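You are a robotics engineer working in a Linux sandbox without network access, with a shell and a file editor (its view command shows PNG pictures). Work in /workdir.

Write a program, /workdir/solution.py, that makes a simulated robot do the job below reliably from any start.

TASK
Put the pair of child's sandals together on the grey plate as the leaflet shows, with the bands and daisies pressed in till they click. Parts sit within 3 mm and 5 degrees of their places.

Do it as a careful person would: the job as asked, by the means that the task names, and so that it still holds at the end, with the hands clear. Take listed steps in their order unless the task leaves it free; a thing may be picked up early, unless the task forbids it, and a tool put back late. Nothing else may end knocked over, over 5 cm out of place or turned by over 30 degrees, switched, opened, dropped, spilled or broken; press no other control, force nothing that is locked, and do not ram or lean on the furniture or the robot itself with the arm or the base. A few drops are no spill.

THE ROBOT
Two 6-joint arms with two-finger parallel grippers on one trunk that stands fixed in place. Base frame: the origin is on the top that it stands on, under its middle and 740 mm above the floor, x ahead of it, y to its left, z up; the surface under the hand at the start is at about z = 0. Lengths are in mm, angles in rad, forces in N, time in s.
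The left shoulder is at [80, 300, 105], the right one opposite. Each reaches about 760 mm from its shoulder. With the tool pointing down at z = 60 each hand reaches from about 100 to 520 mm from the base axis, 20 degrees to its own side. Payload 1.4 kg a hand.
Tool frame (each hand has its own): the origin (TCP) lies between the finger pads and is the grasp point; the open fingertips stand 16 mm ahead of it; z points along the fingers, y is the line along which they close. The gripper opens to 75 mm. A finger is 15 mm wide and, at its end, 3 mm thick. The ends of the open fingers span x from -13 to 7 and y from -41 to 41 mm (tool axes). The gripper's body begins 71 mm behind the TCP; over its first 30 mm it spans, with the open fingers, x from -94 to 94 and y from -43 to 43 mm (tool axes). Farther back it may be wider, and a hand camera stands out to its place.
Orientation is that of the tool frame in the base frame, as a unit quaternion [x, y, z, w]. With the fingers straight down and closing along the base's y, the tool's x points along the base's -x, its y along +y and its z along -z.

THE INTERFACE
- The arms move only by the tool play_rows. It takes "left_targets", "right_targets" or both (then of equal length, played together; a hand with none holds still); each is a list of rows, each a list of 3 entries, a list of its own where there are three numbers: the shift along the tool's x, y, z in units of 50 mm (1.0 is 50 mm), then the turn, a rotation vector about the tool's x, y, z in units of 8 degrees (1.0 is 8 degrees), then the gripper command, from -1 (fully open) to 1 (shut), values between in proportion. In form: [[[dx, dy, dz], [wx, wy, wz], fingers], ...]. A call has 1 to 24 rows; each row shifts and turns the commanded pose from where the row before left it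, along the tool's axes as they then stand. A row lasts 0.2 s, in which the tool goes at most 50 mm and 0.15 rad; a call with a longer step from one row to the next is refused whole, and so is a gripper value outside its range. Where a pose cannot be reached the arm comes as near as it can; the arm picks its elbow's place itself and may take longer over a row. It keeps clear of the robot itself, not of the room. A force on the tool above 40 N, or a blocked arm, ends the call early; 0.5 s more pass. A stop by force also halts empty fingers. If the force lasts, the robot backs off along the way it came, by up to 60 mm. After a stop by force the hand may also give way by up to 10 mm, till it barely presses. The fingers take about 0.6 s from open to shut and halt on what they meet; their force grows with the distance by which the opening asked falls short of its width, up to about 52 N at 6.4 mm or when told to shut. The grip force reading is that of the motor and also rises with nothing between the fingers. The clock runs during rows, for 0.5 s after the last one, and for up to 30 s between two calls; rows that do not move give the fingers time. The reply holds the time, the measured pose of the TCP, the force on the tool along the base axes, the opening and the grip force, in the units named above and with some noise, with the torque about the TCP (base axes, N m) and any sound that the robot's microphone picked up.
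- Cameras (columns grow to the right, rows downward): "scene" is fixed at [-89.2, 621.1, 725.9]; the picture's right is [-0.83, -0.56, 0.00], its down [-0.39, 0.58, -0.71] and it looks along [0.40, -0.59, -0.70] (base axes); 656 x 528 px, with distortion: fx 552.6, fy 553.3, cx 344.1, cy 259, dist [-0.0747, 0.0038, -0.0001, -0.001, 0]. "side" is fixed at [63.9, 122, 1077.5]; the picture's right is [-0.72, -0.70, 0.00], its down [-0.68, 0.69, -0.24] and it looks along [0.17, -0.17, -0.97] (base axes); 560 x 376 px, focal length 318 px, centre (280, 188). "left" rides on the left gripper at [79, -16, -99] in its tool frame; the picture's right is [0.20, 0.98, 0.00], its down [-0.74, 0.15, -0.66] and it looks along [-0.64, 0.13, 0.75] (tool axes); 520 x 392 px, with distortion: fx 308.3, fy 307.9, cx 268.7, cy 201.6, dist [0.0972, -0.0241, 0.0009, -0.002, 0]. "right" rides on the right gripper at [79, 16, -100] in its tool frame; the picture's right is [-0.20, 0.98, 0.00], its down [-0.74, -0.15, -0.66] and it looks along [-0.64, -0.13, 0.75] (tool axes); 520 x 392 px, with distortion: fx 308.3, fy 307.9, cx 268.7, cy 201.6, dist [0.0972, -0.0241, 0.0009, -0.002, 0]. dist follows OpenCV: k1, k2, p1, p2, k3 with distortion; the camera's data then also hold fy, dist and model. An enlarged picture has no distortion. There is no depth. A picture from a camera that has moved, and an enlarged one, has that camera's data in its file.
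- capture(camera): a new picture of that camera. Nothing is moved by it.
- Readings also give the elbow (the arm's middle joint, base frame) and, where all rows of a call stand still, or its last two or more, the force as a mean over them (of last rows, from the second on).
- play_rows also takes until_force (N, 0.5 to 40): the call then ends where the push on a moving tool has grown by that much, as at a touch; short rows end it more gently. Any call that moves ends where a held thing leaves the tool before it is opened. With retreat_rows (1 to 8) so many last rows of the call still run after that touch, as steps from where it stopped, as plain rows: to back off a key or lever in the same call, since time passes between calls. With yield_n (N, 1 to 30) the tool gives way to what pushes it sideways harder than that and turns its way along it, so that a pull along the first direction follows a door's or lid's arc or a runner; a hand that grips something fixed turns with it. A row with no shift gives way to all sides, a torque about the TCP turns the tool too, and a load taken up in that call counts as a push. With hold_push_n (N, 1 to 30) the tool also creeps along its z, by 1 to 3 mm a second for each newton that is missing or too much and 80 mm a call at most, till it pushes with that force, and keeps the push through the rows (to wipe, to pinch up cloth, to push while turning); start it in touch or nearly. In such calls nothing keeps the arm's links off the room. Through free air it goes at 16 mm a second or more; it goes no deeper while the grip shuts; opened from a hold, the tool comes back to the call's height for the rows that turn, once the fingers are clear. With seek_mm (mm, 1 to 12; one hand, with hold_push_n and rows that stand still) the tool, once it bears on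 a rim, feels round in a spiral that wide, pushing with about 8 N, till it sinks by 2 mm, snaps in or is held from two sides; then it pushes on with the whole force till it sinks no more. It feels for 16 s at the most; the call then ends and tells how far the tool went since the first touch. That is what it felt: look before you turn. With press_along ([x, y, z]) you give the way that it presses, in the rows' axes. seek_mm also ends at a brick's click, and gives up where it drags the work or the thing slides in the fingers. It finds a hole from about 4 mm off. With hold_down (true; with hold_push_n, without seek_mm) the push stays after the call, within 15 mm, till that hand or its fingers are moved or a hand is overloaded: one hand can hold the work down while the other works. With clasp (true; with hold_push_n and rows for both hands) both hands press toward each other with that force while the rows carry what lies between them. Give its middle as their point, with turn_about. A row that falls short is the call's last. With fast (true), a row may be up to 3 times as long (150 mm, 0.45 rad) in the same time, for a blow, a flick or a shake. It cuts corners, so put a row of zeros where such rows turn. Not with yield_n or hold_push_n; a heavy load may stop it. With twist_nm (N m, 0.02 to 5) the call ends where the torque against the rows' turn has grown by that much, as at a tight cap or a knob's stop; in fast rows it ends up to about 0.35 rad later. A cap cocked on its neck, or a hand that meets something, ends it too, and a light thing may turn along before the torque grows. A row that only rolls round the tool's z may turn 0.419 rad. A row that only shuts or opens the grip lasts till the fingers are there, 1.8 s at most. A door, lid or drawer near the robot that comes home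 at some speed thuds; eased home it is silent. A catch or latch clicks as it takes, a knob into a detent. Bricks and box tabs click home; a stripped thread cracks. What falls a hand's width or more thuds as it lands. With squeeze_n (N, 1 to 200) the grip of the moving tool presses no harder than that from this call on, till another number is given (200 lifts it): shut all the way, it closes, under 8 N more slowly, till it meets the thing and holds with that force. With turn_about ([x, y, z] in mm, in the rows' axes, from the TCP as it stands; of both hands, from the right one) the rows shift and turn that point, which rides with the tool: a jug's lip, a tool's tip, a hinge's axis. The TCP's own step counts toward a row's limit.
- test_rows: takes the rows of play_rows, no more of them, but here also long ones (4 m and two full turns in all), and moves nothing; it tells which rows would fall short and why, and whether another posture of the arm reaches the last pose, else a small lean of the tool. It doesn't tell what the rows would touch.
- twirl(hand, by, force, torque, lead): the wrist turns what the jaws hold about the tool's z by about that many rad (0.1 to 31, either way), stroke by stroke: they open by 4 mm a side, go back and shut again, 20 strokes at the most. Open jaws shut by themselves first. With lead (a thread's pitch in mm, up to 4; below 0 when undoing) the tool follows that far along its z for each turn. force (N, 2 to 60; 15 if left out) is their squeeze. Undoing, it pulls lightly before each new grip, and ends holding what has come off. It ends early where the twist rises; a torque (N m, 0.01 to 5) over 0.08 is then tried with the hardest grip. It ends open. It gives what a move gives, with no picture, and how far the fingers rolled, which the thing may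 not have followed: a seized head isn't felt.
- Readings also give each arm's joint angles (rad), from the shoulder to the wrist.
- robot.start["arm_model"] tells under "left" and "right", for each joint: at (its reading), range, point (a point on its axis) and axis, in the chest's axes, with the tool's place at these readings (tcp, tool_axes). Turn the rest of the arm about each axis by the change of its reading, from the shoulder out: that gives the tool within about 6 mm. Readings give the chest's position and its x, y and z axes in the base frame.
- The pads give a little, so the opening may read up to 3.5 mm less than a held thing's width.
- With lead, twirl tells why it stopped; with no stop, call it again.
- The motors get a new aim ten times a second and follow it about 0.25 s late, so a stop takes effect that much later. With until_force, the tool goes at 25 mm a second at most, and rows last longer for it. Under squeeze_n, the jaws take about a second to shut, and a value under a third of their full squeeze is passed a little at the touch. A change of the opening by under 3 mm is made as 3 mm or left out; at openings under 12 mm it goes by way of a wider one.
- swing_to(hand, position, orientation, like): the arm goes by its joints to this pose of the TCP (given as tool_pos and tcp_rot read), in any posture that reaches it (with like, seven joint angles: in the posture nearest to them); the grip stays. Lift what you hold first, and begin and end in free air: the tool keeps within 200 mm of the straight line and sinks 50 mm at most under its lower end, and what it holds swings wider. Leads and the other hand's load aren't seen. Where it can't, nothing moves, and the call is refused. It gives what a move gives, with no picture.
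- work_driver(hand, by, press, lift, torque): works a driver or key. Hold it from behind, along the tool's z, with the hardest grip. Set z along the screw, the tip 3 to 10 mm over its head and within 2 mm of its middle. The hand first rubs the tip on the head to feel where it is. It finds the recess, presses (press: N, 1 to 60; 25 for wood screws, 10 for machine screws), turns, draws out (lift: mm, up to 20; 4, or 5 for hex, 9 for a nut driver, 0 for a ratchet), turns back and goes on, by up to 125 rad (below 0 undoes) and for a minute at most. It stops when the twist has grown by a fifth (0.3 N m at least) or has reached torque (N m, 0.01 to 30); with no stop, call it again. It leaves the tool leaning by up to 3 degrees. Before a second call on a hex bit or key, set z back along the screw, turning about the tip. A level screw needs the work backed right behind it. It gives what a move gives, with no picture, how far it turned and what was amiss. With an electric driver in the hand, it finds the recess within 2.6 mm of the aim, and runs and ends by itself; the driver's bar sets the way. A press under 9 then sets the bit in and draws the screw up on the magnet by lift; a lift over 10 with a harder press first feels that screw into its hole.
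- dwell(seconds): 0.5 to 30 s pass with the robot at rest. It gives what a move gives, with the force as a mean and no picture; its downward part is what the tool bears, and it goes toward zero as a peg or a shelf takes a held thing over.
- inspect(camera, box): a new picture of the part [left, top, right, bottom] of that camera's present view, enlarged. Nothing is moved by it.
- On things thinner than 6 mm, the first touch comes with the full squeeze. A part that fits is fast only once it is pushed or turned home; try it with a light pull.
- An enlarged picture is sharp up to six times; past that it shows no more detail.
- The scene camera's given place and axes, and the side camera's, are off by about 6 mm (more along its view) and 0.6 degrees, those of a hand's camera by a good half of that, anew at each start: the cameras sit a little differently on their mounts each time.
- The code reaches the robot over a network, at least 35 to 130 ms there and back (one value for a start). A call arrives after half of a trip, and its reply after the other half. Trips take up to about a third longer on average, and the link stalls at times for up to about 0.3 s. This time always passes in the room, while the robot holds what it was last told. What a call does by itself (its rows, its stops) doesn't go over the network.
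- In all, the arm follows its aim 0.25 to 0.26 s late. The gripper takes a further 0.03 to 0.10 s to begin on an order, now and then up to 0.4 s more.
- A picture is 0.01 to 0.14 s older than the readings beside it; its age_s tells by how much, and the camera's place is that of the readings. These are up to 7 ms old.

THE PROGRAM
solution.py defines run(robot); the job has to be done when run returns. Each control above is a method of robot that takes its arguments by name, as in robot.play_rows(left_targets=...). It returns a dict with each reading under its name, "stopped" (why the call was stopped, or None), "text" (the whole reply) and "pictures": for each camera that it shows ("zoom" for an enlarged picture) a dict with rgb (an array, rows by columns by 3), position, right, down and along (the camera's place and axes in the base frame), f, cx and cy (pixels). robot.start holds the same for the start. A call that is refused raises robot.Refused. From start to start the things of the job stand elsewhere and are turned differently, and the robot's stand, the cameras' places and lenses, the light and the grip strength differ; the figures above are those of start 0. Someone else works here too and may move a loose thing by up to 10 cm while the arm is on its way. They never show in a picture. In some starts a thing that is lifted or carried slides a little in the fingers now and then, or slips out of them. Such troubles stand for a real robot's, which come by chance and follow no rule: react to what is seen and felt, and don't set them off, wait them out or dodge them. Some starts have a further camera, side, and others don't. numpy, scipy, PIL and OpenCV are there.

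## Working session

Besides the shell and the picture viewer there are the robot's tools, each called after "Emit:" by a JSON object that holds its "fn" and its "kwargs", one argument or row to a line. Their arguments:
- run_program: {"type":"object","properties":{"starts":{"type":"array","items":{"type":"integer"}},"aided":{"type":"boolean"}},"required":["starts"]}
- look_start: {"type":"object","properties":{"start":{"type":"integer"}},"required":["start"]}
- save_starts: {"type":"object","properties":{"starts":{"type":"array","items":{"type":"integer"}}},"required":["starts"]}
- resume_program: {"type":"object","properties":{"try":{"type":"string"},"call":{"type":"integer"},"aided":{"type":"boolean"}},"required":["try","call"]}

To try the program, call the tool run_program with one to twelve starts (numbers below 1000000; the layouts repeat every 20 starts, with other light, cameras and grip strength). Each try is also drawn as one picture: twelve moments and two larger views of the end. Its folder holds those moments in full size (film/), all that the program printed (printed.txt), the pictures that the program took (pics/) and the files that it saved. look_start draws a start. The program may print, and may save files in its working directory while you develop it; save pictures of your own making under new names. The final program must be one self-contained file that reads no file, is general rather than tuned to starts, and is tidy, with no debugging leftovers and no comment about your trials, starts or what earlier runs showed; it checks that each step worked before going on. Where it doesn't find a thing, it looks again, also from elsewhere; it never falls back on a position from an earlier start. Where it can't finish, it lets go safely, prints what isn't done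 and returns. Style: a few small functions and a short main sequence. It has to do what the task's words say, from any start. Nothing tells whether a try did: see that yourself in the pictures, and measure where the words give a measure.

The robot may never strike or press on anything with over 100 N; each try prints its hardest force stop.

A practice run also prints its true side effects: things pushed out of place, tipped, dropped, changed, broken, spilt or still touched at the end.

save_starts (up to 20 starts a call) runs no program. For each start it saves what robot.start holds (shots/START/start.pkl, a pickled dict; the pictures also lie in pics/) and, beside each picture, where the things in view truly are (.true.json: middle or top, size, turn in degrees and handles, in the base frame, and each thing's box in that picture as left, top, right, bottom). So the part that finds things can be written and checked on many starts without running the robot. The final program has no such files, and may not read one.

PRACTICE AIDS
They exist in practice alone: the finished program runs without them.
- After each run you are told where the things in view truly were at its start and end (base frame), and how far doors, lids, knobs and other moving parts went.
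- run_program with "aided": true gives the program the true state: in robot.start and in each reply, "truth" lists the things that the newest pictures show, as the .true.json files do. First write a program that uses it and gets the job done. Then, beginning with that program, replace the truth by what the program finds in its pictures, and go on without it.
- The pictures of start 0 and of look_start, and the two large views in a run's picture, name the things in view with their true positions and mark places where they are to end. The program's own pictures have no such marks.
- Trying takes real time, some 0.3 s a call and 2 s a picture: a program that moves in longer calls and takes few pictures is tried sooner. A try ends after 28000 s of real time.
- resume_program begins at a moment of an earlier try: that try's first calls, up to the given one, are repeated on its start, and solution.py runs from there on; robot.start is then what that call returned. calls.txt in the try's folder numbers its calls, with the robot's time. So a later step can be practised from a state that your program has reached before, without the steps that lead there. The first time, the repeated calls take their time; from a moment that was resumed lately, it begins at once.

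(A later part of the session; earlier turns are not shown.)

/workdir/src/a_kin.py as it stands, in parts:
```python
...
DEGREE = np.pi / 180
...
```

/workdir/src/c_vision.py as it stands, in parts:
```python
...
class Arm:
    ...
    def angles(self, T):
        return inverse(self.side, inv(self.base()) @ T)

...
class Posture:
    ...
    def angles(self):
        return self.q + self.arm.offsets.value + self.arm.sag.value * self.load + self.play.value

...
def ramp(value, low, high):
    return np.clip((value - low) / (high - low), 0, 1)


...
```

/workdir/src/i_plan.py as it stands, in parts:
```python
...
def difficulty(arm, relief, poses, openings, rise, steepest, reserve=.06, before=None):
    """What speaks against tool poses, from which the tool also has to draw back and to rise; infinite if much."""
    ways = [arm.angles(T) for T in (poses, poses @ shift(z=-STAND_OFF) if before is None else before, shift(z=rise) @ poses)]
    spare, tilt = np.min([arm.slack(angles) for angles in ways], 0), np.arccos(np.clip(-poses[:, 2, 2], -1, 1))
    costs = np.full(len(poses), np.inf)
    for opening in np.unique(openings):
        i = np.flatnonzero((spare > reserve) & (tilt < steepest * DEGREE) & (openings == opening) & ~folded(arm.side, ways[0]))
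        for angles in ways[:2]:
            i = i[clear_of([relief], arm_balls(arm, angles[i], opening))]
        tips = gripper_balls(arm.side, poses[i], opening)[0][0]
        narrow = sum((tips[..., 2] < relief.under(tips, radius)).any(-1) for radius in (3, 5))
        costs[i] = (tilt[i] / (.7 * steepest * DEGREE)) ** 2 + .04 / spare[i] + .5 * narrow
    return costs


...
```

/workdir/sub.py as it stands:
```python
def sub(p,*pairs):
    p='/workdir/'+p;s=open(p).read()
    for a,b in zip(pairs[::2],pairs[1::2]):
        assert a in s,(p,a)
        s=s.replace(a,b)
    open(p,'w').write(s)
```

```bash
cd /workdir; cat src/j_hands.py src/k_job.py src/l_main.py
```

```text
# ---------------------------------------------------------------- moves and looks that mind the whole table

PARKED = np.array([-.5, -.3, 1.9, 1.4, 1.57, 0])
STEADY, LYING, HELD = spread((3, 3, .8), (.3, .3, 1.5)), spread(4, 4), spread(2.5, 3)
AROUND = np.vstack([np.eye(3), -np.eye(3)])
SLIPS = [nudge(slip) for slip in np.vstack([np.eye(6), -np.eye(6), 2 * np.eye(6)[4], -2 * np.eye(6)[4]]) * spread(7, 14)]


class Hands:
    """The two hands, with what they hold and what they have to keep clear of."""

    def __init__(self, rig, scene):
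        self.rig, self.scene = rig, scene

    def load(self, side):
        return next((body for body in self.scene.others() if body.holder == side), None)

    def pose_of(self, body):
        return body.origin(self.rig.postures)

    def eye(self, side):
        return (self.rig.tool(side) @ self.rig.arms[side].mount.T)[:3, 3]

    def arm_at(self, side, T, load=None):
        return Balls(arm_balls(self.rig.arms[side], self.rig.arms[side].angles(T), self.rig.opening(side), load))

    def obstacles(self, side):
        away = other(side)
        return [Relief(self.scene.others()), self.arm_at(away, self.rig.tool(away), self.load(away))]

    def go(self, side, T, step=15):
        stopped = self.rig.go(side, T, step)
        if stopped:
            raise Trouble(stopped)

    def lift(self, side, height):
        """Raises a hand straight up, and by the shoulder alone where that is out of reach."""
        T = shift(z=height) @ self.rig.tool(side)
        stopped = self.rig.go(side, T, 8)
        if stopped == OUT_OF_REACH:
            stopped = self.rig.swing(side, [self.rig.postures[side].angles() - (0, (T - self.rig.tool(side))[2, 3] / 450, 0, 0, 0, 0)])
        if stopped:
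            raise Trouble(stopped)

    def try_travel(self, side, angles, obstacles):
        """Moves an arm to joint angles if there is a free way; tells whether there was one."""
        posture = self.rig.postures[side]
        way = free_way(posture.arm, posture.angles(), angles, obstacles, posture.opening, self.load(side))
        stopped = way and self.rig.swing(side, way)
        dbg_way(side, way)  #D
        if stopped:
            raise Trouble(stopped)
        return bool(way)

    def travel(self, side, angles):
        if length(angles - self.rig.postures[side].angles()) > .06 and not self.try_travel(side, angles, self.obstacles(side)):
            self.lift(side, 25)
            if not self.try_travel(side, angles, self.obstacles(side)):
                raise Trouble('there is no free way')

    def bring(self, side, T):
        self.travel(side, self.rig.arms[side].angles(T))

    def observe(self, side, points, distances, other_eyes, screens=(), avoided=()):
        """Brings a hand's camera to where it sees the points; tells whether there is such a place."""
        posture, obstacles = self.rig.postures[side], self.obstacles(side)
        if posture.opening < 70:
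            self.rig.set_fingers(side, 75)
        for farther in (1, 1.25, 1.6):
            places = vantage(posture.arm, posture.angles(), points, [*obstacles, *screens, *avoided],
                             [obstacles[0], *screens], np.multiply(distances, farther), other_eyes)
            if any(self.try_travel(side, angles, obstacles) for angles in itertools.islice(places, 4)):
                return True
        return False

    def pictures(self, sides, body, margin):
        points = apply(self.pose_of(body), some(body.shape.cloud, 100))
        return [self.rig.look(side, (points[:, None] + margin * AROUND).reshape(-1, 3)) for side in sides]

    def refine(self, views, body, beneath, sure):
        """Fits a body and the work beneath it to pictures; returns the share and the number of its edges that agree."""
        unknowns = [one.pose for one in [body, *beneath[:1]]]
        for pose, certainty in zip(unknowns, (sure, STEADY)):
            pose.set(pose.T, certainty)
        dbg_record(self, views, body, beneath, sure)  #D
        before = [one.origin(views[0].postures) for one in [body, *beneath]]  #D
        sightings = track(self.scene.watch(views, [body, *beneath]), unknowns + plays(views), (6, 4, 2.5, 1.5, 1))
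        dbg_refine(views, [body, *beneath], before, sightings)  #D
        return support(sightings, body)

    def look_at(self, body, sides, beneath=(), sure=HELD):
        """Corrects a body's pose from new pictures, also where it has slid a little."""
        views, expected = self.pictures(sides, body, 25 if beneath else 12), body.pose.T
        share, count = self.refine(views, body, beneath, sure)
        if share < .7:
            pivot = inv(expected) @ shift(z=10) if body.holder else shift(*body.shape.centre)
            *agreement, T = self.scene.best_fit(body, views, expected @ pivot @ SLIPS @ inv(pivot))
            if np.prod(agreement) > 1.25 * share * count:
                body.pose.T = T
                share, count = self.refine(views, body, beneath, sure)
        if share < .45 or count < 20:
            body.pose.T = expected
            raise Trouble('it is not where it should be')

    def let_go(self, side, opening):
        """Opens the fingers and draws them back."""
        body = self.load(side)
        if body:
            body.pose, body.holder, body.local = Pose(self.pose_of(body), HELD), None, np.eye(4)
        self.rig.set_fingers(side, opening)
        self.rig.go(side, self.rig.tool(side) @ shift(z=-STAND_OFF))

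    def take(self, side, body, grasps, i, cameras, skew=np.eye(4)):
        """Comes to a grasp in stages, with a look before each, and shuts the fingers."""
        rig, width, outside = self.rig, grasps.widths[i], self.rig.tool(side)
        try:
            for sure, short, step in ((LYING, 16, 12), (HELD, 0, 9)):
                self.look_at(body, cameras, sure=sure)
                aim = self.pose_of(body) @ grasps.poses[i] @ skew @ shift(z=-short)
                stopped = rig.go(side, aim, step, until_force=12)
            for _ in range(2):
                if not stopped and body.kind not in SOLES and length((aim - rig.tool(side))[:3, 3]) > 1.3:
                    dbg('  closing', werr(rig.tool(side), aim))  #D
                    stopped = rig.go(side, aim, until_force=8)
            dbg('closed in', werr(rig.tool(side), aim), rig.reply['stopped'])  #D
            rig.set_fingers(side, 0, squeeze_n=12 if body.kind in SOLES else 30)
            dbg('grip', side, 'width', rig.opening(side), 'for', width, 'force', rig.reply[side + '_grip_force'])  #D
            if not self.feels(side, width):
                raise Trouble('the fingers missed it')
        except Trouble:
            rig.set_fingers(side, grasps.openings[i])
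            rig.go(side, outside)
            raise
        body.holder, body.grasp, body.pose = side, i, Pose(inv(grasps.poses[i]), HELD)
        if body.kind == 'tread':
            squash = np.clip(rig.opening(side) / (width + 1), .85, 1)
            body.local = grasps.poses[i] @ np.diag([1, squash, 1, 1]) @ body.pose.T

    def feels(self, side, width):
        return max(width - 12, .4 * width) < self.rig.opening(side) < width + 8

    def park(self, *sides):
        for side in sides:
            self.travel(side, PARKED)

    def search(self, body):
        """Looks for a body around where it was, and then all over the table."""
        place, views, eyes = np.r_[body.pose.T[:2, 3], 20], [], []
        unknown = Balls([(place + at_height(circle(60, 8), 0), 60)])
        for side in sorted(SIDE, key=lambda side: -SIDE[side] * place[1]):
            self.park(other(side))
            for _ in range(3):
                if self.observe(side, place + at_height(circle(100), 20), (250, 350), eyes, avoided=[unknown]):
                    views.append(self.rig.look(side))
                    eyes.append(self.eye(side))
            if views and self.scene.find(body, views):
                return
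        self.park(*SIDE)
        if not self.scene.find(body, look_round(self.rig)):
            raise Trouble('it is nowhere to be seen')


# ---------------------------------------------------------------- the steps of the job

PROUD = {'daisy': 3.7, **dict.fromkeys(BANDS, 5), **dict.fromkeys(SOLES, 2.5)}
BASES = {'tread': 'plate', 'cork': 'tread', 'footbed': 'cork', 'daisy': 'toe', **dict.fromkeys(BANDS, 'footbed')}


class Part:
    """One part on its way into its place."""

    def __init__(self, hands, kind, side):
        self.hands, self.rig, self.scene = hands, hands.rig, hands.scene
        self.body, self.plate = self.scene.bodies[kind, side], self.scene.bodies['plate', None]
        self.base = self.scene.bodies.get((BASES[kind], side), self.plate)
        self.clicks_before, self.shunned, self.plan, self.turned, self.pressed = np.inf, [], None, np.eye(4), 0

    def goal(self):
        kind, side = self.body.kind, self.body.side
        across = peg_places(kind, side).mean(0) if kind in BANDS else (0, SIDE[side] * SOLE_OFFSET * (kind == 'tread'))
        return self.base.where() @ shift(*across, {**THICKNESS, 'toe': SOCKET_TOP, 'plate': 0}[self.base.kind])

    def beneath(self):
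        """The bodies of the work by which the part's place is seen."""
        work = [one for one in self.scene.others(self.body) if one.pose is self.plate.pose]
        covered = [(BASES[one.kind], one.side) for one in work if one.kind in SOLES]
        return [one for one in work if (one.kind, one.side) not in covered and (self.body.kind in SOLES or one.side == self.body.side)]

    def miss(self):
        """How far the part's holes or pegs are at the most beside their places, and how far above them."""
        marks = self.body.shape.marks
        off = apply(inv(self.goal() @ self.turned) @ self.hands.pose_of(self.body), marks) - marks
        return length(off[:, :2]).max(), off[:, 2].max()

    def clicked(self):
        return self.body.kind not in SOLES and self.rig.clicks > self.clicks_before

    def is_in(self):
        beside, above = self.miss()
        return self.clicked() or (beside < 2.8 and -2.5 < above < PROUD[self.body.kind])

    def is_home(self):
        return not self.body.holder and (self.is_in() if self.body.kind in SOLES else self.clicked())

    def hinders(self, part):
        """How much of another part, or of its place, lies under this one."""
        points = apply(np.array([part.body.pose.T, part.goal()]), part.body.shape.cloud)
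        return Relief([self.body]).hits(points, FINE).mean()

    def pick(self):
        hands, body, grasps = self.hands, self.body, self.plan.grasps
        side, i, skew = self.plan.pick(self.shunned)
        dbg('pick', body.kind, body.side, side, grasps.places[i], grasps.widths[i], 'tilt', np.degrees(np.arccos(-(body.pose.T @ grasps.poses[i])[2, 2])).round(), 'at', mmdeg(body.pose.T).round(), 'skew', mmdeg(skew)[3:], 'cost', grasps.costs[i])  #D
        self.shunned.append((side, i))
        hands.park(other(side))
        self.rig.set_fingers(side, grasps.openings[i])
        hands.bring(side, body.pose.T @ grasps.poses[i] @ skew @ grasps.back[i])
        hands.take(side, body, grasps, i, [side], skew)
        hands.lift(side, 30)
        hands.look_at(body, [side], sure=spread(4, 8))

    def hand_over(self, j, meeting):
        hands, body, grasps = self.hands, self.body, self.plan.grasps
        giver, taker, opening = body.holder, other(body.holder), grasps.openings[body.grasp]
        dbg('hand over', grasps.places[j], grasps.widths[j], mmdeg(meeting).round())  #D
        hands.park(taker)
        hands.bring(giver, meeting @ inv(body.pose.T))
        self.rig.set_fingers(taker, grasps.openings[j])
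        hands.bring(taker, hands.pose_of(body) @ grasps.before[j])
        hands.take(taker, body, grasps, j, [giver, taker])
        hands.let_go(giver, opening)
        hands.look_at(body, [giver, taker], sure=spread(4, 8))

    def put_down(self):
        hands, body, side = self.hands, self.body, self.body.holder
        tool = self.plan.resting_place(side, inv(body.pose.T), body.grasp) @ inv(body.pose.T)
        dbg('put down', mmdeg(tool @ body.pose.T).round())  #D
        hands.park(other(side))
        hands.bring(side, shift(z=35) @ tool)
        self.rig.go(side, shift(z=-5) @ tool, 3, until_force=8)
        hands.let_go(side, self.plan.grasps.openings[body.grasp])

    def tool_at(self, height):
        return self.goal() @ self.turned @ shift(z=height) @ inv(self.body.pose.T)

    def hover(self):
        """Brings the part over its place and the other hand's camera beside it; returns the cameras that see it."""
        hands, body, side, entry = self.hands, self.body, self.body.holder, ENTRY[self.body.kind]
        hands.park(other(side))
        hands.bring(side, self.tool_at(entry + 24))
        points = apply(self.goal() @ self.turned @ shift(z=entry), some(body.shape.cloud, 60))
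        low, *later = [hands.arm_at(side, T) for T in (self.tool_at(entry), self.tool_at(0), self.tool_at(0) @ shift(z=-STAND_OFF))]
        distances = 165 + .6 * body.shape.radius, 320
        return [side] + [other(side)] * hands.observe(other(side), points, distances, [hands.eye(side)], [low], later)

    def line_up(self, cameras, heights):
        """Brings the part just over its place in stages, with a look before each."""
        hands, body, entry = self.hands, self.body, ENTRY[self.body.kind]
        for height in heights:
            hands.look_at(body, cameras, self.beneath())
            dbg_miss(self)  #D
            hands.go(body.holder, self.tool_at(entry + height))
        for _ in range(3):
            if self.miss()[0] > 1:
                dbg_miss(self)  #D
                hands.go(body.holder, self.tool_at(entry + heights[-1]))

    def lower(self, cameras, aside):
        """Lowers the part, at first only so far that it cannot jam; tells whether it went in."""
        body, entry = self.body, ENTRY[self.body.kind]
        for height, step in [(entry - 6.5, 10)] * (entry > 8) + [(-4, 6)]:
            self.rig.go(body.holder, shift(*aside) @ self.tool_at(height), step, until_force=11)
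            dbg('in', self.rig.reply['stopped'] and self.rig.reply['stopped'][:17], self.rig.reply.get('heard'))  #D
            dbg_miss(self)  #D
            if self.clicked():
                return True
            self.hands.look_at(body, cameras, self.beneath())
            dbg_miss(self)  #D
            if height > 0 and self.miss()[1] > height + 3.5:
                return False
        return self.is_in()

    def press(self):
        """Pushes the part down with the fingertips till it clicks: each time harder, and against the way that it leaned."""
        hands, body = self.hands, self.body
        side, touch = self.plan.pressing()
        way = way_of_giving(side, self.rig.arms[side].angles(shift(*apply(body.pose.T, body.shape.crown)) @ touch))

        def tips_at(height):
            return shift(*apply(body.pose.T, body.shape.crown) + (height * way if height < 5 else height * UP)) @ touch

        hands.park(other(side))
        self.rig.set_fingers(side, PARTED[body.kind], squeeze_n=12)
        hands.bring(side, tips_at(30))
        self.pressed, against = self.pressed + 1, np.zeros(2)
        for force in (20, 22, 25, 28):
            for height in (12, 4):
                hands.look_at(body, [side], self.beneath(), spread(1, 1.5))
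                hands.go(side, tips_at(height))
            dbg('over', werr(self.rig.tool(side), tips_at(4)), self.rig.reply[side + '_ft_force'])  #D
            self.rig.go(side, shift(*against) @ tips_at(-26), 1.5, until_force=force)
            against -= .8 * np.clip((self.rig.tool(side) - tips_at(0))[:2, 3], -8, 8)
            dbg('press', side, way, self.rig.opening(side), force, self.rig.reply['stopped'] and self.rig.reply['stopped'][:17], self.rig.reply.get('heard'), werr(self.rig.tool(side), tips_at(0)), self.rig.reply[side + '_ft_force'])  #D
            self.rig.go(side, tips_at(25))
            if self.clicked():
                break
        hands.look_at(body, [side], self.beneath())
        dbg_miss(self)  #D

    def set_in(self):
        hands, body, side = self.hands, self.body, self.body.holder
        cameras = self.hover()
        for attempt, aside in enumerate([(0, 0), (0, 0), *circle(1.3, 4)]):
            self.line_up(cameras, (9, 3, 3)[attempt > 0:])
            if self.lower(cameras, aside):
                hands.let_go(side, self.plan.grasps.releases[body.grasp])
                hands.look_at(body, cameras, self.beneath())
                dbg_miss(self)  #D
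                return
            hands.lift(side, ENTRY[body.kind] + 12 - self.miss()[1])
            if self.plan.nearest_goal(side, inv(body.pose.T), body.grasp) is None:
                return
        self.put_down()

    def advance(self):
        """Takes the next step that the part's state calls for."""
        body = self.body
        self.plan = Planner(self.rig, body, self.goal(), Relief(self.scene.others(body)))
        if not body.holder:
            ready = body.kind not in SOLES and self.is_in() and self.pressed < 2 * len(self.shunned)
            return self.press() if ready else self.pick()
        hold = body.holder, inv(body.pose.T), body.grasp
        k = self.plan.nearest_goal(*hold)
        if k is not None:
            self.turned = inv(self.plan.goals[0]) @ self.plan.goals[k]
            return self.set_in()
        step = body.kind not in SOLES and self.plan.handover(*hold)
        return self.hand_over(*step) if step else self.put_down()

    def regain(self):
        """Finds out where the part is after a step has failed."""
        hands, body, side = self.hands, self.body, self.body.holder
        if side:
            self.rig.set_fingers(side, 0)
            if hands.feels(side, self.plan.grasps.widths[body.grasp]):
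                return self.find_in_hand()
            hands.let_go(side, 40)
            body.pose.T[2, 3] = UNSEEN
        hands.search(body)

    def find_in_hand(self):
        hands, body, side = self.hands, self.body, self.body.holder
        hands.park(other(side))
        hands.lift(side, np.clip(140 - self.rig.tool(side)[2, 3], 0, 40))
        place = apply(self.rig.tool(side), (0, 0, 15))
        seen = hands.observe(other(side), place + 25 * AROUND, (150, 250), [hands.eye(side)], [hands.arm_at(side, self.rig.tool(side))])
        cameras = [side] + [other(side)] * seen
        try:
            hands.look_at(body, cameras, sure=spread(6, 12))
        except Trouble:
            self.put_down()
            hands.search(body)

    def assemble(self):
        """Works on the part till it is home."""
        failed, reason, self.clicks_before = False, 'it would not go home', self.rig.clicks
        for _ in range(24):
            try:
                self.regain() if failed else self.advance()
                failed = False
            except Exception as error:
                failed, reason = True, error
                dbg_error(error)  #D
                dbg('TROUBLE', error, self.rig.reply.get('heard'))  #D
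            if self.is_home() and (self.clicked() or not failed):
                return self.join()
        if self.body.holder:
            with contextlib.suppress(Trouble):
                self.put_down()
        raise Trouble(f'the {self.body.side} {self.body.kind} could not be set in: {reason}')

    def join(self):
        """From now on the part moves with the plate."""
        goal = self.goal()
        off = six(inv(goal) @ self.hands.pose_of(self.body)) * (1, 1, 0, 0, 0, 1) * (self.body.kind in SOLES)
        self.body.local = inv(self.plate.pose.T) @ goal @ nudge(off)
        self.body.pose, self.body.holder = self.plate.pose, None


def in_order(hands):
    """The parts in the leaflet's order; of a pair, first the one that lies in the other's way."""
    for kind in ORDER:
        first, second = [Part(hands, kind, side) for side in SIDE]
        yield from (first, second) if first.hinders(second) >= second.hinders(first) else (second, first)


def withdraw(hands):
    """Takes both hands away from the work; what one still holds is first lowered till it rests."""
    for side in SIDE:
        with contextlib.suppress(Trouble):
            if hands.load(side):
                hands.rig.go(side, shift(z=-hands.rig.tool(side)[2, 3]) @ hands.rig.tool(side), 4, until_force=8)
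                hands.let_go(side, 75)
            hands.park(side)


def run(robot):
    rig, hands, to_do = Rig(robot), None, list(itertools.product(ORDER, SIDE))
    try:
        hands = Hands(rig, survey(rig))
        for part in in_order(hands):
            dbg_part(part)  #D
            part.assemble()
            to_do.remove((part.body.kind, part.body.side))
        print('Both sandals are put together.')
    except Exception as error:
        dbg_error(error)  #D
        print(f'Stopped: {error}. Not done:', ', '.join(f'{side} {kind}' for kind, side in to_do))
    if hands:
        withdraw(hands)
```

```bash
cd /workdir; cat dev/devrun.py dev/tail.py dev/fake.py pr.sh; cat dev/v19.py
```

```text
import json,traceback
LOG=dict(n=0,pic=0,last=0,verbose=1)
def dbg(*a):
    print(f"[{LOG['n']}]",*a)
    if a[0]=='TROUBLE': LOG['troubles']=LOG.get('troubles',0)+1
def dbg_miss(p): dbg('   miss',mmdeg(inv(p.goal()@p.turned)@p.hands.pose_of(p.body)).round(1),round(p.miss()[0],1))
def dbg_way(side,way):
    if not way or len(way)>1: dbg('way',side,way and len(way))
def dbg_text(r):
    t=[l for l in r['text'].split('\n') if not any(l.startswith(k) for k in ('left','right','chest','clock'))]
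    dbg('TEXT',t,{k:v for k,v in r.items() if not k.startswith(('left','right','chest','clock','text','pictures','truth','stopped'))})
def dbg_refine(views,bodies,before,S):
    LOG['pic']+=1
    dbg(' refine',LOG['pic'],' | '.join('%s %.2f/%d %s'%(b.kind,*support(S,b),np.round(werr(b.origin(views[0].postures),T),1).tolist() if i<2 else '') for i,(b,T) in enumerate(zip(bodies,before))))
    dump('r%03d'%LOG['pic'],tile([cv2.resize(overlay(v,bodies,S,grip=True),(520,392),interpolation=cv2.INTER_AREA) for v in views],len(views)))
TRUTH={}
def dbg_record(hands,views,body,beneath,sure):
    store('s%03d.pkl'%(LOG['pic']+1),(hands.scene,views,body,list(beneath),sure,list(TRUTH.values())),None,hands.scene.shapes)
class Counted:
    def __init__(s,r): s.r=r;s.start=r.start;s.Refused=r.Refused
    def __getattr__(s,k):
        def f(**kw):
            LOG['n']+=1
            if k not in('capture','inspect'): LOG['last']=LOG['n']
            r=getattr(s.r,k)(**kw)
            if r.get('pictures'): TRUTH.update({t['name']+str(np.sign(t['centre'][1]) if 0 else i if ('band' in t['name'] or 'daisy' in t['name']) else ''):t for i,t in enumerate(r.get('truth') or [])})
            else: TRUTH.clear()
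            if r.get('heard') or r.get('stopped'): LOG.setdefault('events',[]).append((LOG['n'],r.get('heard'),r.get('stopped')))
            if r.get('heard'): dbg('HEARD',r['heard'])
            return r
        return f
def checkpoint(hands,tag):
    store(f"cp{LOG['last']}.pkl",hands,hands.rig.robot,hands.scene.shapes);print('== checkpoint',LOG['last'],tag,'t=%.0f'%hands.rig.reply['clock'])
def begin(robot):
    robot=Counted(robot);cfg=json.load(open('/workdir/dev/cfg.json'))
    if cfg.get('cp') and robot.start['clock']>1:
        hands=fetch('/workdir/runs/%s/cp%d.pkl'%tuple(cfg['cp']),robot);LOG['n']=LOG['last']=cfg['cp'][1];hands.rig.__dict__.setdefault('lag',dict.fromkeys(SIDE,np.zeros(6)));hands.rig.__dict__.setdefault('clicks',0);hands.rig.read(robot.start)
        shapes=hands.scene.shapes=make_shapes()
        for k,b in hands.scene.bodies.items(): b.shape=shapes[k if k[1] else k[0]];b.local=getattr(b,'local',np.eye(4))
    else:
        rig=Rig(robot);hands=Hands(rig,survey(rig))
    return hands,cfg
def dbg_error(e):
    if 'hands' in LOG and type(e) is not Enough: store('t%d.pkl'%LOG['n'],LOG['hands'],LOG['hands'].rig.robot,LOG['hands'].scene.shapes)
    if type(e) not in (Trouble,Enough): traceback.print_exc(file=sys.stdout,limit=-3);LOG['errors']=LOG.get('errors',0)+1
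class Enough(Exception): pass
def dbg_part(p):
    LOG['hands']=p.hands;n=sum(b.pose is p.plate.pose for b in p.scene.others(p.plate))
    checkpoint(p.hands,(n,p.body.kind,p.body.side))
    if n>=LOG['cfg'].get('last',14): raise Enough('enough')
real_run,real_survey,real_order,real_Rig=run,survey,in_order,Rig
def run(robot):
    global survey,in_order
    robot=Counted(robot);cfg=LOG['cfg']=json.load(open('/workdir/dev/cfg.json'))
    if cfg.get('cp') and robot.start['clock']>1:
        hands,_=begin(robot.r)
        try:
            for p in real_order(hands):
                if p.body.pose is not p.plate.pose: dbg_part(p);p.assemble()
        except Exception as e: dbg_error(e);print('STOPPED',e)
        withdraw(hands)
    else: real_run(robot)
    print('.'+' '*1450)
    print('clicks',LOG['hands'].rig.clicks,'troubles',LOG.get('troubles',0),'errors',LOG.get('errors',0),'heard',[(n,h) for n,h,_ in LOG.get('events',[]) if h and h!='snap'])


import pickle, time, os
np.set_printoptions(precision=2, suppress=True, linewidth=170)
DOWN=np.diag([-1.,1,-1,1])
def pose(x,y,z,yaw=0,pitch=0,roll=0):
    return shift(x,y,z)@turn('z',np.radians(yaw))@turn('y',-np.radians(pitch))@DOWN@turn('z',np.radians(roll))
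def mmdeg(T): return six(T)*[1,1,1,57.3,57.3,57.3]
def werr(A,B): return np.r_[A[:3,3]-B[:3,3],np.degrees(Rotation.from_matrix(A[:3,:3]@B[:3,:3].T).as_rotvec())]
def overlay(view,bodies=(),sightings=(),scale=1,grip=False):
    im=cv2.resize(np.clip(view.rgb,0,255).astype(np.uint8),None,fx=scale,fy=scale,interpolation=cv2.INTER_CUBIC)
    def dot(p,c,r=0): cv2.circle(im,tuple(int(round(v)) for v in (p+.5)*scale-.5),r,c,-1)
    masks=[(view.draw(b.shape,view.relative(b)),(255,0,0)) for b in bodies if view.sees(b)]+([(view.grippers(),(0,255,255))] if grip else [])
    for m,c in masks:
        for k in cv2.findContours(m,cv2.RETR_LIST,cv2.CHAIN_APPROX_NONE)[0]:
            for p in k[:,0]: dot(p,c)
    for s in sightings:
        if s.view is view:
            for p,m in zip(s.uv,s.misses()): dot(p,(0,0,255) if abs(m)<1 else (255,0,255),1)
    return im
def tile(ims,cols):
    ims=list(ims); ims+= [ims[0]*0]*(-len(ims)%cols); return np.vstack([np.hstack(ims[i:i+cols]) for i in range(0,len(ims),cols)])
def dump(name,im): cv2.imwrite(name+'.jpg',np.clip(im,0,255).astype(np.uint8)[...,::-1])
import io,types,sys
class _P(pickle.Pickler):
    def persistent_id(self,o):
        if isinstance(o,type) and o.__module__==Rig.__module__: return 'class:'+o.__name__
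        if o is not None and o is getattr(self,'robot',0): return 'robot:'
        if type(o) is Shape:
            for k,v in getattr(self,'shapes',{}).items():
                if v is o: return 'shape:'+repr(k)
    def reducer_override(self,o):
        if type(o).__module__==Rig.__module__ and not isinstance(o,(type,types.FunctionType)) and hasattr(o,'__dict__') and not isinstance(o,Exception):
            d=dict(o.__dict__)
            if isinstance(o,View): d['maps']={};d['rgb']=(o.rgb*.85+.5).clip(0,255).astype(np.uint8)
            return object.__new__,(type(o),),d
        return NotImplemented
class _U(pickle.Unpickler):
    def persistent_load(self,i): return globals()[i[6:]] if i.startswith('class:') else all_shapes()[eval(i[6:])] if i.startswith('shape:') else self.robot
all_shapes=functools.cache(make_shapes)
def store(name,obj,robot=object(),shapes={}):
    with open(name,'wb') as f: p=_P(f);p.robot=robot;p.shapes=shapes;p.dump(obj)
def fetch(name,robot=None):
    with open(name,'rb') as f: u=_U(f);u.robot=robot;o=u.load()
    import gc
    for v in gc.get_objects():
        if type(v) is View: v.rgb=v.rgb.astype(np.float32)/np.float32(.85 if v.rgb.dtype==np.uint8 else 1)
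    return o
DEBUG=False
from v7 import *
import traceback
import lib
NOTES=[]
class Fake:
    Refused=type('Refused',(Exception,),{})
    def __init__(s,rig): s.T={h:links(h,REST)[-1] for h in SIDE};s.w={h:75. for h in SIDE};s.clock=0;s.hold={}
    def reply(s):
        r=dict(stopped=None,clock=s.clock)
        for h in SIDE: r[h+'_joint angles']=np.insert(inverse(h,s.T[h]),2,0);r[h+'_grip_width']=s.w[h];r[h+'_grip_force']=0;r[h+'_ft_force']=0
        return r
    def play_rows(s,until_force=None,squeeze_n=None,**k):
        (h,rows),=k.items();h=h[:-8];assert len(rows)<=24
        for d,w,f in rows:
            assert length(np.array(d))<=1 and length(np.array(w))*8*DEGREE<=.15
            s.T[h]=s.T[h]@nudge(np.r_[np.array(d)*50,np.array(w)*8*DEGREE]);s.w[h]=max((1-f)*37.5,s.hold.get(h,0));s.clock+=.2
            if slack(inverse(h,s.T[h]))<-.0: NOTES.append('LIMIT')
        s.clock+=.5
        return s.reply()
lib.DEAD_BAND=np.zeros(6)
nop=lambda *a,**k:None
lib.dbg=lib.dbg_miss=nop
lib.dbg_way=lambda side,way:NOTES.append('noway') if not way else None
def look_at(self,body,sides,beneath=(),sure=None):
    if len(beneath) and len(sides)<2 and body.holder and NOTES[-1]!='1cam': NOTES.append('1cam')
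Hands.look_at=look_at
_take=Hands.take
def take(self,side,body,grasps,i,cameras,skew=np.eye(4)):
    self.rig.robot.hold[side]=grasps.widths[i];NOTES.append(side[0].upper()+('p' if grasps.widths[i]<5 else '')+'%d'%np.degrees(np.arccos(-self.rig.tool(side)[2,2]))+'!'*bool(grasps.costs[i]>1.99)+'SKEW'*bool(skew[1,1]<.999));_take(self,side,body,grasps,i,cameras,skew)
    body.pose.T=nudge(rng.normal(0,1,6)*spread(1,2))@body.pose.T
Hands.take=take
_lg=Hands.let_go
def let_go(self,side,opening): self.rig.robot.hold[side]=0;_lg(self,side,opening)
Hands.let_go=let_go
lib.dbg_record=nop
def lower(self,cameras,aside):
    side=self.body.holder;self.hands.look_at(self.body,cameras,self.beneath())
    self.rig.go(side,self.tool_at(0));self.rig.go(side,self.tool_at(0));NOTES.append('>%d'%np.degrees(np.arccos(-self.rig.tool(side)[2,2])));return True
Part.lower=lower
_pr=Part.press
def press(self):
    side,touch=self.plan.pressing();NOTES.append('P'+side[0]+'%d'%np.degrees(np.arccos(-touch[2,2])));self.rig.clicks+=1;_pr(self)
Part.press=press
_pd=Part.put_down
def put_down(self): NOTES.append('DOWN');_pd(self);self.body.pose.T=shift(z=5)@self.body.pose.T
Part.put_down=put_down
rng=np.random.default_rng(0)
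if __name__=='__main__':
  for st in [int(a) for a in sys.argv[1:]] or NEW+OLD:
    rig,sc,views=scene_of(st);del views;t0=time.time()
    for b in sc.bodies.values(): b.local=np.eye(4)
    rig.robot=Fake(rig);rig.lag=dict.fromkeys(SIDE,np.zeros(6));rig.clicks=0;rig.fingers=dict.fromkeys(SIDE,-1.);rig.read(rig.robot.reply())
    hands=Hands(rig,sc);NOTES.clear()
    for p in in_order(hands):
            NOTES.append('| '+p.body.kind[:2]+p.body.side[0]);p.clicks_before=rig.clicks
            try:
                for _ in range(8):
                    p.advance()
                    if not p.body.holder and p.is_home(): break
                else: NOTES.append('STUCK')
            except Trouble as e:
                NOTES.append(str(e).upper())
                for h in SIDE: rig.robot.T[h]=links(h,PARKED)[-1]
                rig.read(rig.robot.reply());p.body.holder=None;p.body.pose.T=p.goal();p.turned=np.eye(4)
            p.join()
    print(st,round(time.time()-t0),round(rig.robot.clock),' '.join(NOTES),flush=True)
#!/bin/bash
for r in "$@"; do for d in runs/$r*; do echo == $d; grep -E "\] press|TROUBLE|Stopped|STOPPED|Error|HEARD [^s]|put down|skew \[[^0]|skew \[ *0\. +0\. +-?[1-9]" $d/printed.txt | cut -c1-190 | sed 's/stopped in row/row/'; done; done
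from v7 import *
import os
def settle(cloud,R,xy,rng):
    com=cloud.mean(0);pts=some(cloud,300)-com
    rot=Rotation.random(random_state=rng.integers(1e9));xy=np.array(xy,float)
    def h(rots,xys):
        p=apply(frame(rots.as_matrix(),np.c_[xys,np.zeros(len(xys))]),pts);return (R.under(p,0)-p[...,2]).max(1)
    best=h(Rotation.concatenate([rot]),xy[None])[0]
    for it in range(120):
        s=.06 if it<90 else .02
        rots=Rotation.from_rotvec(rng.normal(0,s,(40,3))*(1,1,.2))*rot;xys=xy+rng.normal(0,5*s,(40,2));H=h(rots,xys);k=H.argmin()
        if H[k]<best-1e-3: best,rot,xy=H[k],rots[k],xys[k]
    return frame(rot.as_matrix(),np.r_[xy,best])@shift(*-com)
def cases():
    if os.path.exists('/tmp/cases.pk'): return pickle.load(open('/tmp/cases.pk','rb'))
    out={};rng=np.random.default_rng(0)
    for st in (10,7,15,3):
        rig,sc,views=scene_of(st);del views;out[st]=[]
        for b in sc.bodies.values(): b.local=np.eye(4)
        for n in range(30):
            kind=(BANDS+('daisy',))[n%4];side=list(SIDE)[n//4%2];b=sc.bodies[kind,side];R=Relief(sc.others(b))
            while 1:
                xy=rng.uniform((380,50),(590 if kind!='daisy' else 540,540))*(1,SIDE[side])
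                T=settle(b.shape.cloud,R,xy,rng)
                if apply(T,b.shape.centre)[2]<32: break
            out[st].append((kind,side,T))
    pickle.dump(out,open('/tmp/cases.pk','wb'));return out
if __name__=='__main__':
  bad=0
  for st,L in cases().items():
    rig,sc,views=scene_of(st);del views;t0=time.time()
    for b in sc.bodies.values(): b.local=np.eye(4)
    print(st,'leaflet',sc.bodies['leaflet',None].pose.T[:2,3].round())
    for n,(kind,side,T) in enumerate(L):
        b=sc.bodies[kind,side];old=b.pose.T;b.pose.T=T;t=time.time()
        P=Planner(rig,b,goal_of(sc,kind,side),Relief([o for o in sc.others(b) if o.kind not in ORDER or ORDER.index(o.kind)>=ORDER.index(kind)]))
        try: h,i,S=P.pick();r=''if P.grasps.costs[i]<1.9 and time.time()-t<8 and S[1,1]>.999 else 'costly %.1f %.2f w%d'%(P.grasps.costs[i],length(six(S)[3:]),P.grasps.widths[i])
        except Trouble: r='NONE finite %d'%sum(np.isfinite(P.pick_costs(s,T)).sum() for s in SIDE);bad+=1
        c=apply(T,b.shape.centre)
        if r: print('  ',n,kind,c.round(),'r',np.hypot(c[0]-60,abs(c[1])-300).round(),'x',T[:3,0].round(2),'z',T[:3,2].round(2),r,round(time.time()-t),flush=True)
        b.pose.T=old
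  print('bad',bad)
```

```bash
cd /workdir; grep -n -E "TROUBLE|pick " runs/038_start7/printed.txt | cut -c1-220; cat src/c_vision.py | head -150
```

```text
3:[88] pick tread left left [-34.    3.2   0.7] 55.7 tilt 0.0 at [314. 260.  16.  -0.   0.   0.] skew [0. 0. 0.] cost 0.17
22:[128] pick tread right left [-34.   -3.2   2.2] 55.7 tilt 8.0 at [231. -67.  12.  -8.   1. -15.] skew [0. 0. 0.] cost 0.7700000000000001
43:[173] pick cork left left [-34.    3.2   3. ] 55.7 tilt 0.0 at [314. 360.  16.  -0.   0.   1.] skew [0. 0. 0.] cost 0.17
67:[218] pick cork right right [-34.   -3.2   3. ] 55.7 tilt 0.0 at [ 306. -212.   16.   -0.    0.    1.] skew [0. 0. 0.] cost 0.17
91:[266] pick footbed left left [-34.    3.2  -1. ] 55.7 tilt 0.0 at [314. 459.  16.   0.  -0.   0.] skew [0. 0. 0.] cost 0.17
110:[307] pick footbed right right [-34.   -3.2  -1. ] 55.7 tilt 0.0 at [ 309. -312.   16.    0.    0.    1.] skew [0. 0. 0.] cost 0.17
130:[350] pick instep left left [ -0.06 -26.03  30.3 ] 3.15 tilt 16.0 at [587. 470.   9.   3. -91.   4.] skew [0. 0. 0.] cost 0.55
135:[366] TROUBLE stopped in row 1 (left hand): the force on the tool passed its limit at 40 N (the readings are from after the stop); the commanded pose is now the measured one None
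136:[369] TROUBLE stopped in row 1 (left hand): the force on the tool passed its limit at 40 N (the readings are from after the stop); the commanded pose is now the measured one None
137:[372] TROUBLE stopped in row 2 (left hand): the force on the tool passed its limit at 40 N (the readings are from after the stop); the commanded pose is now the measured one None
172:[453] pick instep right right [-0.   0.  45.8] 16.0 tilt 14.0 at [ 486. -318.   22.   -0.   -1. -179.] skew [12.61  0.    0.  ] cost 0.4
204:[514] pick middle left left [ -0.1  -27.54  21.73] 3.15 tilt 6.0 at [468. 206.  13.   4. -84.  -6.] skew [0. 0. 0.] cost 0.55
241:[596] pick middle right right [-0.   0.  30.8] 16.0 tilt 30.0 at [ 481. -103.   22.   -0.   -0. -179.] skew [0. 0. 0.] cost 0.4
271:[658] pick toe left left [  2.18 -16.82  18.9 ] 3.15 tilt 23.0 at [570. 368.   9.  37.  87. -47.] skew [0. 0. 0.] cost 0.55
309:[741] pick toe right right [ 0.   0.  21.7] 16.0 tilt 15.0 at [ 484. -213.   22.   -0.   -0.    1.] skew [0. 0. 0.] cost 0.4
341:[808] pick daisy left left [0. 0. 3.] 22.9 tilt 2.0 at [444. 387.  14.   1.  -2.  29.] skew [0. 0. 0.] cost 0.0
370:[869] pick daisy right right [0. 0. 3.] 22.9 tilt 16.0 at [ 439. -227.   14.    0.   -2.  -45.] skew [0. 0. 0.] cost 0.0

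# ---------------------------------------------------------------- estimates

class Offsets:
    """Six estimated numbers that are expected to be near a given value."""

    def __init__(self, spread, expected=0.):
        self.spread, self.expected = np.ones(6) * spread, np.ones(6) * expected
        self.value = self.expected.copy()

    def error(self):
        return self.value - self.expected

    def step(self, change):
        self.value = self.value + change


class Pose:
    """An estimated pose that is expected to stay near where it was set."""

    def __init__(self, T, spread):
        self.set(T, spread)

    def set(self, T, spread):
        self.T, self.expected, self.spread = T, T, np.array(spread, float)

    def error(self):
        return six(inv(self.expected) @ self.T)

    def step(self, change):
        self.T = self.T @ nudge(change)


def spread(mm, degrees):
    return np.r_[np.ones(3) * mm, np.ones(3) * degrees * DEGREE]


FREE, LEVEL = spread(50, 40), spread((50, 50, .2), (.1, .1, 40))
PLAY = (.002, .001, .001, .002, .003, .003)


class Arm:
    """What the pictures have shown of how an arm truly stands for its readings."""

    def __init__(self, side, mount):
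        self.side, self.given_mount, self.foot = side, mount, shift(60, 300 * SIDE[side])
        self.stand = Pose(self.foot @ nudge((0, 0, 0, .003 * SIDE[side], -.012, 0)), (9, 3, 1.5, .003, .004, 1e-6))
        self.offsets = Offsets((.008, .008, .01, .03, .028, .04), (-.005, .002, .005, 0, 0, 0))
        self.sag = Offsets((1e-6, .001, .002, .008, .008, 1e-6), (0, .0005, .001, .007, .017, 0))
        self.mount = Pose(mount, (2.5, 2.5, 5, .006, .006, .005))

    def unknowns(self):
        return [self.stand, self.offsets, self.sag, self.mount]

    def bend(self, q):
        return self.offsets.value + self.sag.value * weight_torques(self.side, q)

    def base(self):
        return self.stand.T @ inv(self.foot)

    def angles(self, T):
        return inverse(self.side, inv(self.base()) @ T)

    def limbs(self, angles):
        """The centres of balls that hold the arm up to the wrist."""
        frames = links(self.side, angles)
        return np.concatenate([apply(self.base() @ frames[k], centres) for k, centres in LIMBS], -2)

    def slack(self, angles):
        return slack(angles - self.offsets.value)


class Posture:
    """An arm at one moment."""

    def __init__(self, arm, q, opening, before=None):
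        self.arm, self.q, self.opening = arm, q, opening
        self.load, self.joints = weight_torques(arm.side, q), joint_twists(arm.side, q)
        self.play = Offsets(PLAY, before.play.value * np.exp(-length(q - before.q) / .5) if before else 0.)

    def angles(self):
        return self.q + self.arm.offsets.value + self.arm.sag.value * self.load + self.play.value

    def tool(self):
        return self.arm.base() @ links(self.arm.side, self.angles())[-1]

    def effects(self):
        return [(self.play, self.joints), (self.arm.offsets, self.joints), (self.arm.sag, self.joints * self.load),
                (self.arm.stand, twists(self.arm.stand.T))]


class Body:
    """A thing and its pose: in the base frame, or in the frame of the tool that holds it."""

    def __init__(self, kind, side, shape, T, sure=FREE):
        self.kind, self.side, self.shape, self.pose = kind, side, shape, Pose(T, sure)
        self.holder, self.grasp, self.local = None, None, np.eye(4)

    def origin(self, postures=None):
        return postures[self.holder].tool() @ self.pose.T if self.holder else self.pose.T

    def where(self, postures=None):
        """Maps the shape into the base frame; it may be squashed, or lie on a body whose pose it shares."""
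        return self.origin(postures) @ self.local

    def effects(self, postures):
        carried = postures[self.holder].effects() if self.holder else []
        return [(self.pose, twists(self.origin(postures)))] + carried


# ---------------------------------------------------------------- pictures

def camera_pose(picture):
    axes = np.c_[picture['right'], picture['down'], picture['along']]
    return frame(Rotation.from_matrix(axes).as_matrix(), picture['position'])


def sample(image, uv):
    uv = uv.astype(np.float32)
    flat = uv.reshape(-1, uv.shape[-2], 2)
    values = cv2.remap(image, flat[..., 0], flat[..., 1], cv2.INTER_LINEAR, borderMode=cv2.BORDER_CONSTANT)
    return values.reshape(uv.shape[:-1] + image.shape[2:])


def disc(radius):
    return cv2.getStructuringElement(cv2.MORPH_ELLIPSE, (2 * int(np.ceil(radius)) + 1,) * 2)


def grow(mask, pixels):
    return cv2.dilate(mask, disc(pixels))


def ramp(value, low, high):
    return np.clip((value - low) / (high - low), 0, 1)


def colour_map(rgb, name):
    """A picture in which things of the named colour stand out."""
    r, g, b = np.moveaxis(np.log(rgb + 10), -1, 0)
    maps = {'white': lambda: 2 * b, 'bright': lambda: r + g, 'dark': lambda: -r - g,
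            'pale': lambda: ramp(-np.hypot(r - g, g - b - .02), -.24, -.06) * ramp(g, 4.3, 4.7),
            'grey': lambda: ramp(r + b - 2 * g, -.3, -.05),
            'teal': lambda: ramp(b - r, .2, .7),
            'yellow': lambda: ramp(g - b - 1.5 * abs(r - g - .12), .3, .8),
            'eye': lambda: ramp(g - b - 1.5 * abs(r - g - .12), .1, .7),
            'pink': lambda: ramp(r - g + 1.2 * (b - g), .15, .7)}
    return maps[name]().astype(np.float32)


class View:
```

```bash
cd /workdir; python - <<'E'
from sub import sub
sub('src/i_plan.py',"""        costs[i] = (tilt[i] / (.7 * steepest * DEGREE)) ** 2 + .04 / spare[i] + .5 * narrow
""","""        stretched = ramp(np.min([angles[i, 2] for angles in ways], 0), .9, .45) ** 2
        costs[i] = (tilt[i] / (.7 * steepest * DEGREE)) ** 2 + .04 / spare[i] + .5 * narrow + 2.5 * stretched
""")
sub('dev/fake.py',"""+'!'*bool(grasps.costs[i]>1.99)""","""+('e%.2f'%self.rig.postures[side].q[2])*bool(self.rig.postures[side].q[2]<.95)+'!'*bool(grasps.costs[i]>1.99)""")
E
echo '{}' > dev/cfg.json; ./build.sh dev/tail.py dev/devrun.py; cd dev; cat v7.py | head -40; (timeout 560 python fake.py 7 0 1 2 3 4 5 8 9 > /tmp/f1.txt 2>&1 &) ; timeout 560 python fake.py 10 11 12 13 14 15 16 17 18 19 > /tmp/f2.txt 2>&1; sleep 5; cat /tmp/f1.txt /tmp/f2.txt
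```

```text
from v3 import *
PL={'tread':0,'cork':7,'footbed':21}
def scene_of(st):
    rig,views,bodies=cal(st);B=fetch(f'/tmp/sc{st}.pkl');sc=Scene(shapes,B.values())
    for k,b in sc.bodies.items(): b.shape=shapes[k if k[1] else k[0]];b.grasp=None
    for s in SIDE: sc.add('board',s,sc.bodies['cork',s].pose.T)
    return rig,sc,views
def goal_of(sc,kind,side):
    T=sc.bodies['plate',None].pose.T@shift(y=SIDE[side]*SOLE_OFFSET)
    if kind in PL: return T@shift(z=PL[kind])
    T=T@shift(*peg_places('toe' if kind=='daisy' else kind,side).mean(0),26)
    return T@shift(z=SOCKET_TOP) if kind=='daisy' else T
if __name__=='__main__':
  for st in [int(a) for a in sys.argv[1:]] or NEW+OLD:
    rig,sc,views=scene_of(st);out=[];t0=time.time()
    for kind in SOLES+BANDS+('daisy',):
        for side in SIDE:
            b=sc.bodies[kind,side];goal=goal_of(sc,kind,side)
            P=Planner(rig,b,goal,Relief(sc.others(b)))
            try:
                h,i=P.pick();G=P.grasps.poses[i];tilt=lambda T:round(np.degrees(np.arccos(-T[2,2])))
                o=f'{kind[:2]}{h[0].upper()}{"P" if P.grasps.widths[i]<5 else ""}{tilt(b.pose.T@G)}'
                for _ in range(3):
                    k=P.nearest_goal(h,G,i)
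                    if k is not None: o+=f'>{tilt(P.goals[k]@G)}';break
                    if kind in SOLES:
                        T=P.resting_place(h,G,i,np.eye(4));b.pose.T=T;o+=' down%s '%mmdeg(T)[[0,1,2,5]].round().astype(int).tolist();h,i=P.pick();G=P.grasps.poses[i];o+=h[0].upper()
                    else:
                        i,M=P.handover(h,G,i);G=P.grasps.poses[i];h=other(h);o+='*'
            except Trouble as e: o=kind+' '+str(e).upper()
            out.append(o);b.pose.T=goal
    print(st,round(time.time()-t0),' '.join(out),flush=True)
7 71 681 | trl L0 >1 | trr L7 >2 | col L0 >1 | cor R0 >3 | fol L0 >2 | for R0 >1 | inl Lp29 R78 >23 Pl11 | inr R19SKEW >15 Pl11 | mil Lp5 R61 >27 Pl11 | mir R29 >30 Pl11 | tol Lp22 R86 >38 Pl11 | tor R14 >13 Pl11 | dal L1 >1 Pl11 | dar R16 >16 Pl11
0 68 703 | trl L2 >2 | trr R0 >0 | col L0 >2 | cor R0 >2 | fol L0 >2 | for R0 >3 | inl Lp14e0.95 R86 >13 Pl11 | inr Rp3 L46 R74 >0 Pr12 | mil L15e0.88 >16 Pl11 | mir R0 >4 Pr12 | tol Lp29 R78 >11 Pr12 | tor Rp24SKEW L80! >36 Pr12 | dal L16 >14 Pr12 | dar R2 >1 Pr12
1 69 677 | trl L0 >6 | trr R0 >3 | col L0 >3 | cor R0 >6 | fol L0 >3 | for R0 >2 | inl Lp13 R72 >33 Pl11 | inr Rp0 L85 >13 Pr12 | mil L0 >3 Pl11 | mir R13 >12 Pr12 | tol Lp7 R75! >36 Pl11 | tor R15 >17 Pr12 | dal L17 >14 Pl11 | dar R16 >13 Pr12
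2 68 707 | trl L0 >2 | trr R4 >0 | col L8 >7 | cor R0 >4 | fol L0 >2 | for R0 >4 | inl Lp2 R77 >13 Pl11 | inr Rp13 L69 >16 Pr12 | mil Lp0 R56 >13 Pl11 | mir Rp14 L56 >26 Pr12 | tol L0 >2 Pl11 | tor R0 >2 Pr12 | dal L2 >2 Pl11 | dar R1 >4 Pr12
3 68 671 | trl L10 >4 | trr R4 >5 | col L0 >2 | cor R7 >9 | fol L0 >0 | for R7 >5 | inl Lp20 R64 noway >29 Pl11 | inr Rp15 L55 R83 >13 Pl11 | mil L0 >3 Pl11 | mir R29e0.91 >26 Pl11 | tol L15e0.91SKEW >10 Pl11 | tor R15 >17 Pl11 | dal L1 >0 Pl11 | dar R15 >18 Pl11
4 70 665 | trl R6 >0 | trr R9 >10 | col L0 >1 | cor R0 >1 | fol L0 >0 | for R0 >0 | inl Lp14 R70 >8 Pl11 | inr R0 >3 Pr12 | mil L14 >13 Pl11 | mir R0 >1 Pr12 | tol L15 >12 Pl11 | tor Rp7 L64 >21 Pr12 | dal L2 >5 Pl11 | dar R1 >1 Pr12
5 66 682 | trl L7 >3 | trr R6 >1 | col L0 >1 | cor R0 >4 | fol L8 >5 | for R0 >1 | inl Lp9 R72 >35 Pr11 | inr Rp16SKEW L61 >47 Pr11 | mil L14 >15 Pr11 | mir R0 >4 Pr11 | tol Lp30 R79 >1 Pr11 | tor Rp40 L52 >31 Pr11 | dal R2 >2 Pr11 | dar R1 >1 Pr11
8 69 690 | trl L0 >2 | trr R0 >2 | col L0 >3 | cor R0 >4 | fol L0 >2 | for R0 >0 | inl Lp14 R60 >7 Pl11 | inr Rp32 L67 >36 Pr12 | mil Lp14 R56 >15 Pl11 | mir R14 >13 Pr12 | tol Lp7 R50! >41 Pl11 | tor R15 >14 Pr12 | dal L3 >2 Pl11 | dar R2 >1 Pr12
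10 64 679 | trl L4 >1 | trr R15 DOWN R0 >1 | col L0 >3 | cor R0 >2 | fol L0 >1 | for R0 >3 | inl Lp6 R69! >35 Pr11 | inr Rp29 L41 >30 Pr13 | mil L15e0.73 >15 Pr11 | mir R17 >19 Pr13 | tol L22 >29 Pr13 | tor R15 >13 Pr13 | dal L16 >15 Pr13 | dar R7 >46 Pr13
11 75 729 | trl L0 >2 | trr L16 >0 | col L8 >6 | cor R8 >8 | fol L0 >2 | for R0 >3 | inr Rp15 L67 >13 Pr12 | inl Lp12 R63 >16 Pl11 | mil Lp15 R35 >16 Pl11 | mir Rp15 L74 >14 Pr12 | tol L0 >4 Pl11 | tor Rp7 L63 >11 Pr12 | dar R1 >2 Pr12 | dal L10SKEW >15 Pl11
12 70 657 | trl R4 >6 | trr R0 >3 | col L0 >3 | cor R0 >6 | fol L0 >3 | for R0 >2 | inl Lp9 R73 L90 >12 Pr11 | inr Rp20 L61 >21 Pr11 | mil L29 >27 Pr11 | mir R0 >3 Pr11 | tol L14 >12 Pr11 | tor R0 >7 Pr11 | dal L16 >14 Pr11 | dar R1 >1 Pr11
13 68 677 | trl L0 >2 | trr R0 >0 | col L8 >7 | cor R0 >4 | fol L0 >2 | for R8 >9 | inl L1 >1 Pl12 | inr Rp14 L33 >6 Pr11 | mil L0 >2 Pl12 | mir R0 >3 Pr11 | tol L11SKEW >2 Pl12 | tor Rp7 L76! R58 >42 Pr11 | dal L2 >2 Pl12 | dar R1 >2 Pr11
14 72 649 | trl L6 >4 | trr L11 >4 | col L8 >11 | cor R8 >6 | fol L0 >1 | for R8 >8 | inl L0 >3 Pl11 | inr R45 >1 Pr12 | mir R0 >1 Pr12 | mil Lp14 R77 >13 Pl11 | tol Lp30 R96 >15 Pl11 | tor R0 >3 Pr12 | dal L16 >16 Pl11 | dar R1 >2 Pr12
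15 63 690 | trl L0 >0 | trr L7 >11 | col L0 >0 | cor R7 >5 | fol L0 >1 | for R7 >9 | inr Rp15e0.84 L61! >35 Pl12 | inl Lp21e0.95 R83 >33 Pl14 | mil L3 >1 Pl14 | mir R30 >28 Pl12 | tol L1 >1 Pl14 | tor Rp22 L43! R70 >45 Pl14 | dal L5 >40 Pl14 | dar R31 >31 Pl14
16 67 777 | trl L0 >3 | trr L14 >1 | col L0 >1 | cor R0 >4 | fol L0 >2 | for R0 >1 | inr Rp12 L85! >9 Pl11 | inl Lp14 R33 L93 >1 Pl11 | mil Lp0 R50 >32 Pl11 | mir R15 >15 Pl11 | tor R55SKEW L32 R97 L79 >24 Pl11 | tol Lp20 R75! >40 Pl13 | dal L3 >3 Pl13 | dar R16 >18 Pl11
17 67 712 | trl L0 >2 | trr L0 >0 | col L0 >4 | cor R8 >5 | fol L0 >3 | for R7 >9 | inl Lp19 R38 >35 Pl11 | inr Rp14 L36 >10 Pl11 | mil L0 >2 Pl11 | mir R14e0.80 >14 Pl11 | tor Rp7 L32 >2 Pl11 | tol Lp20e0.94 R74 >41 Pl11 | dal L1 >1 Pl11 | dar R34SKEW >14 Pl11
```

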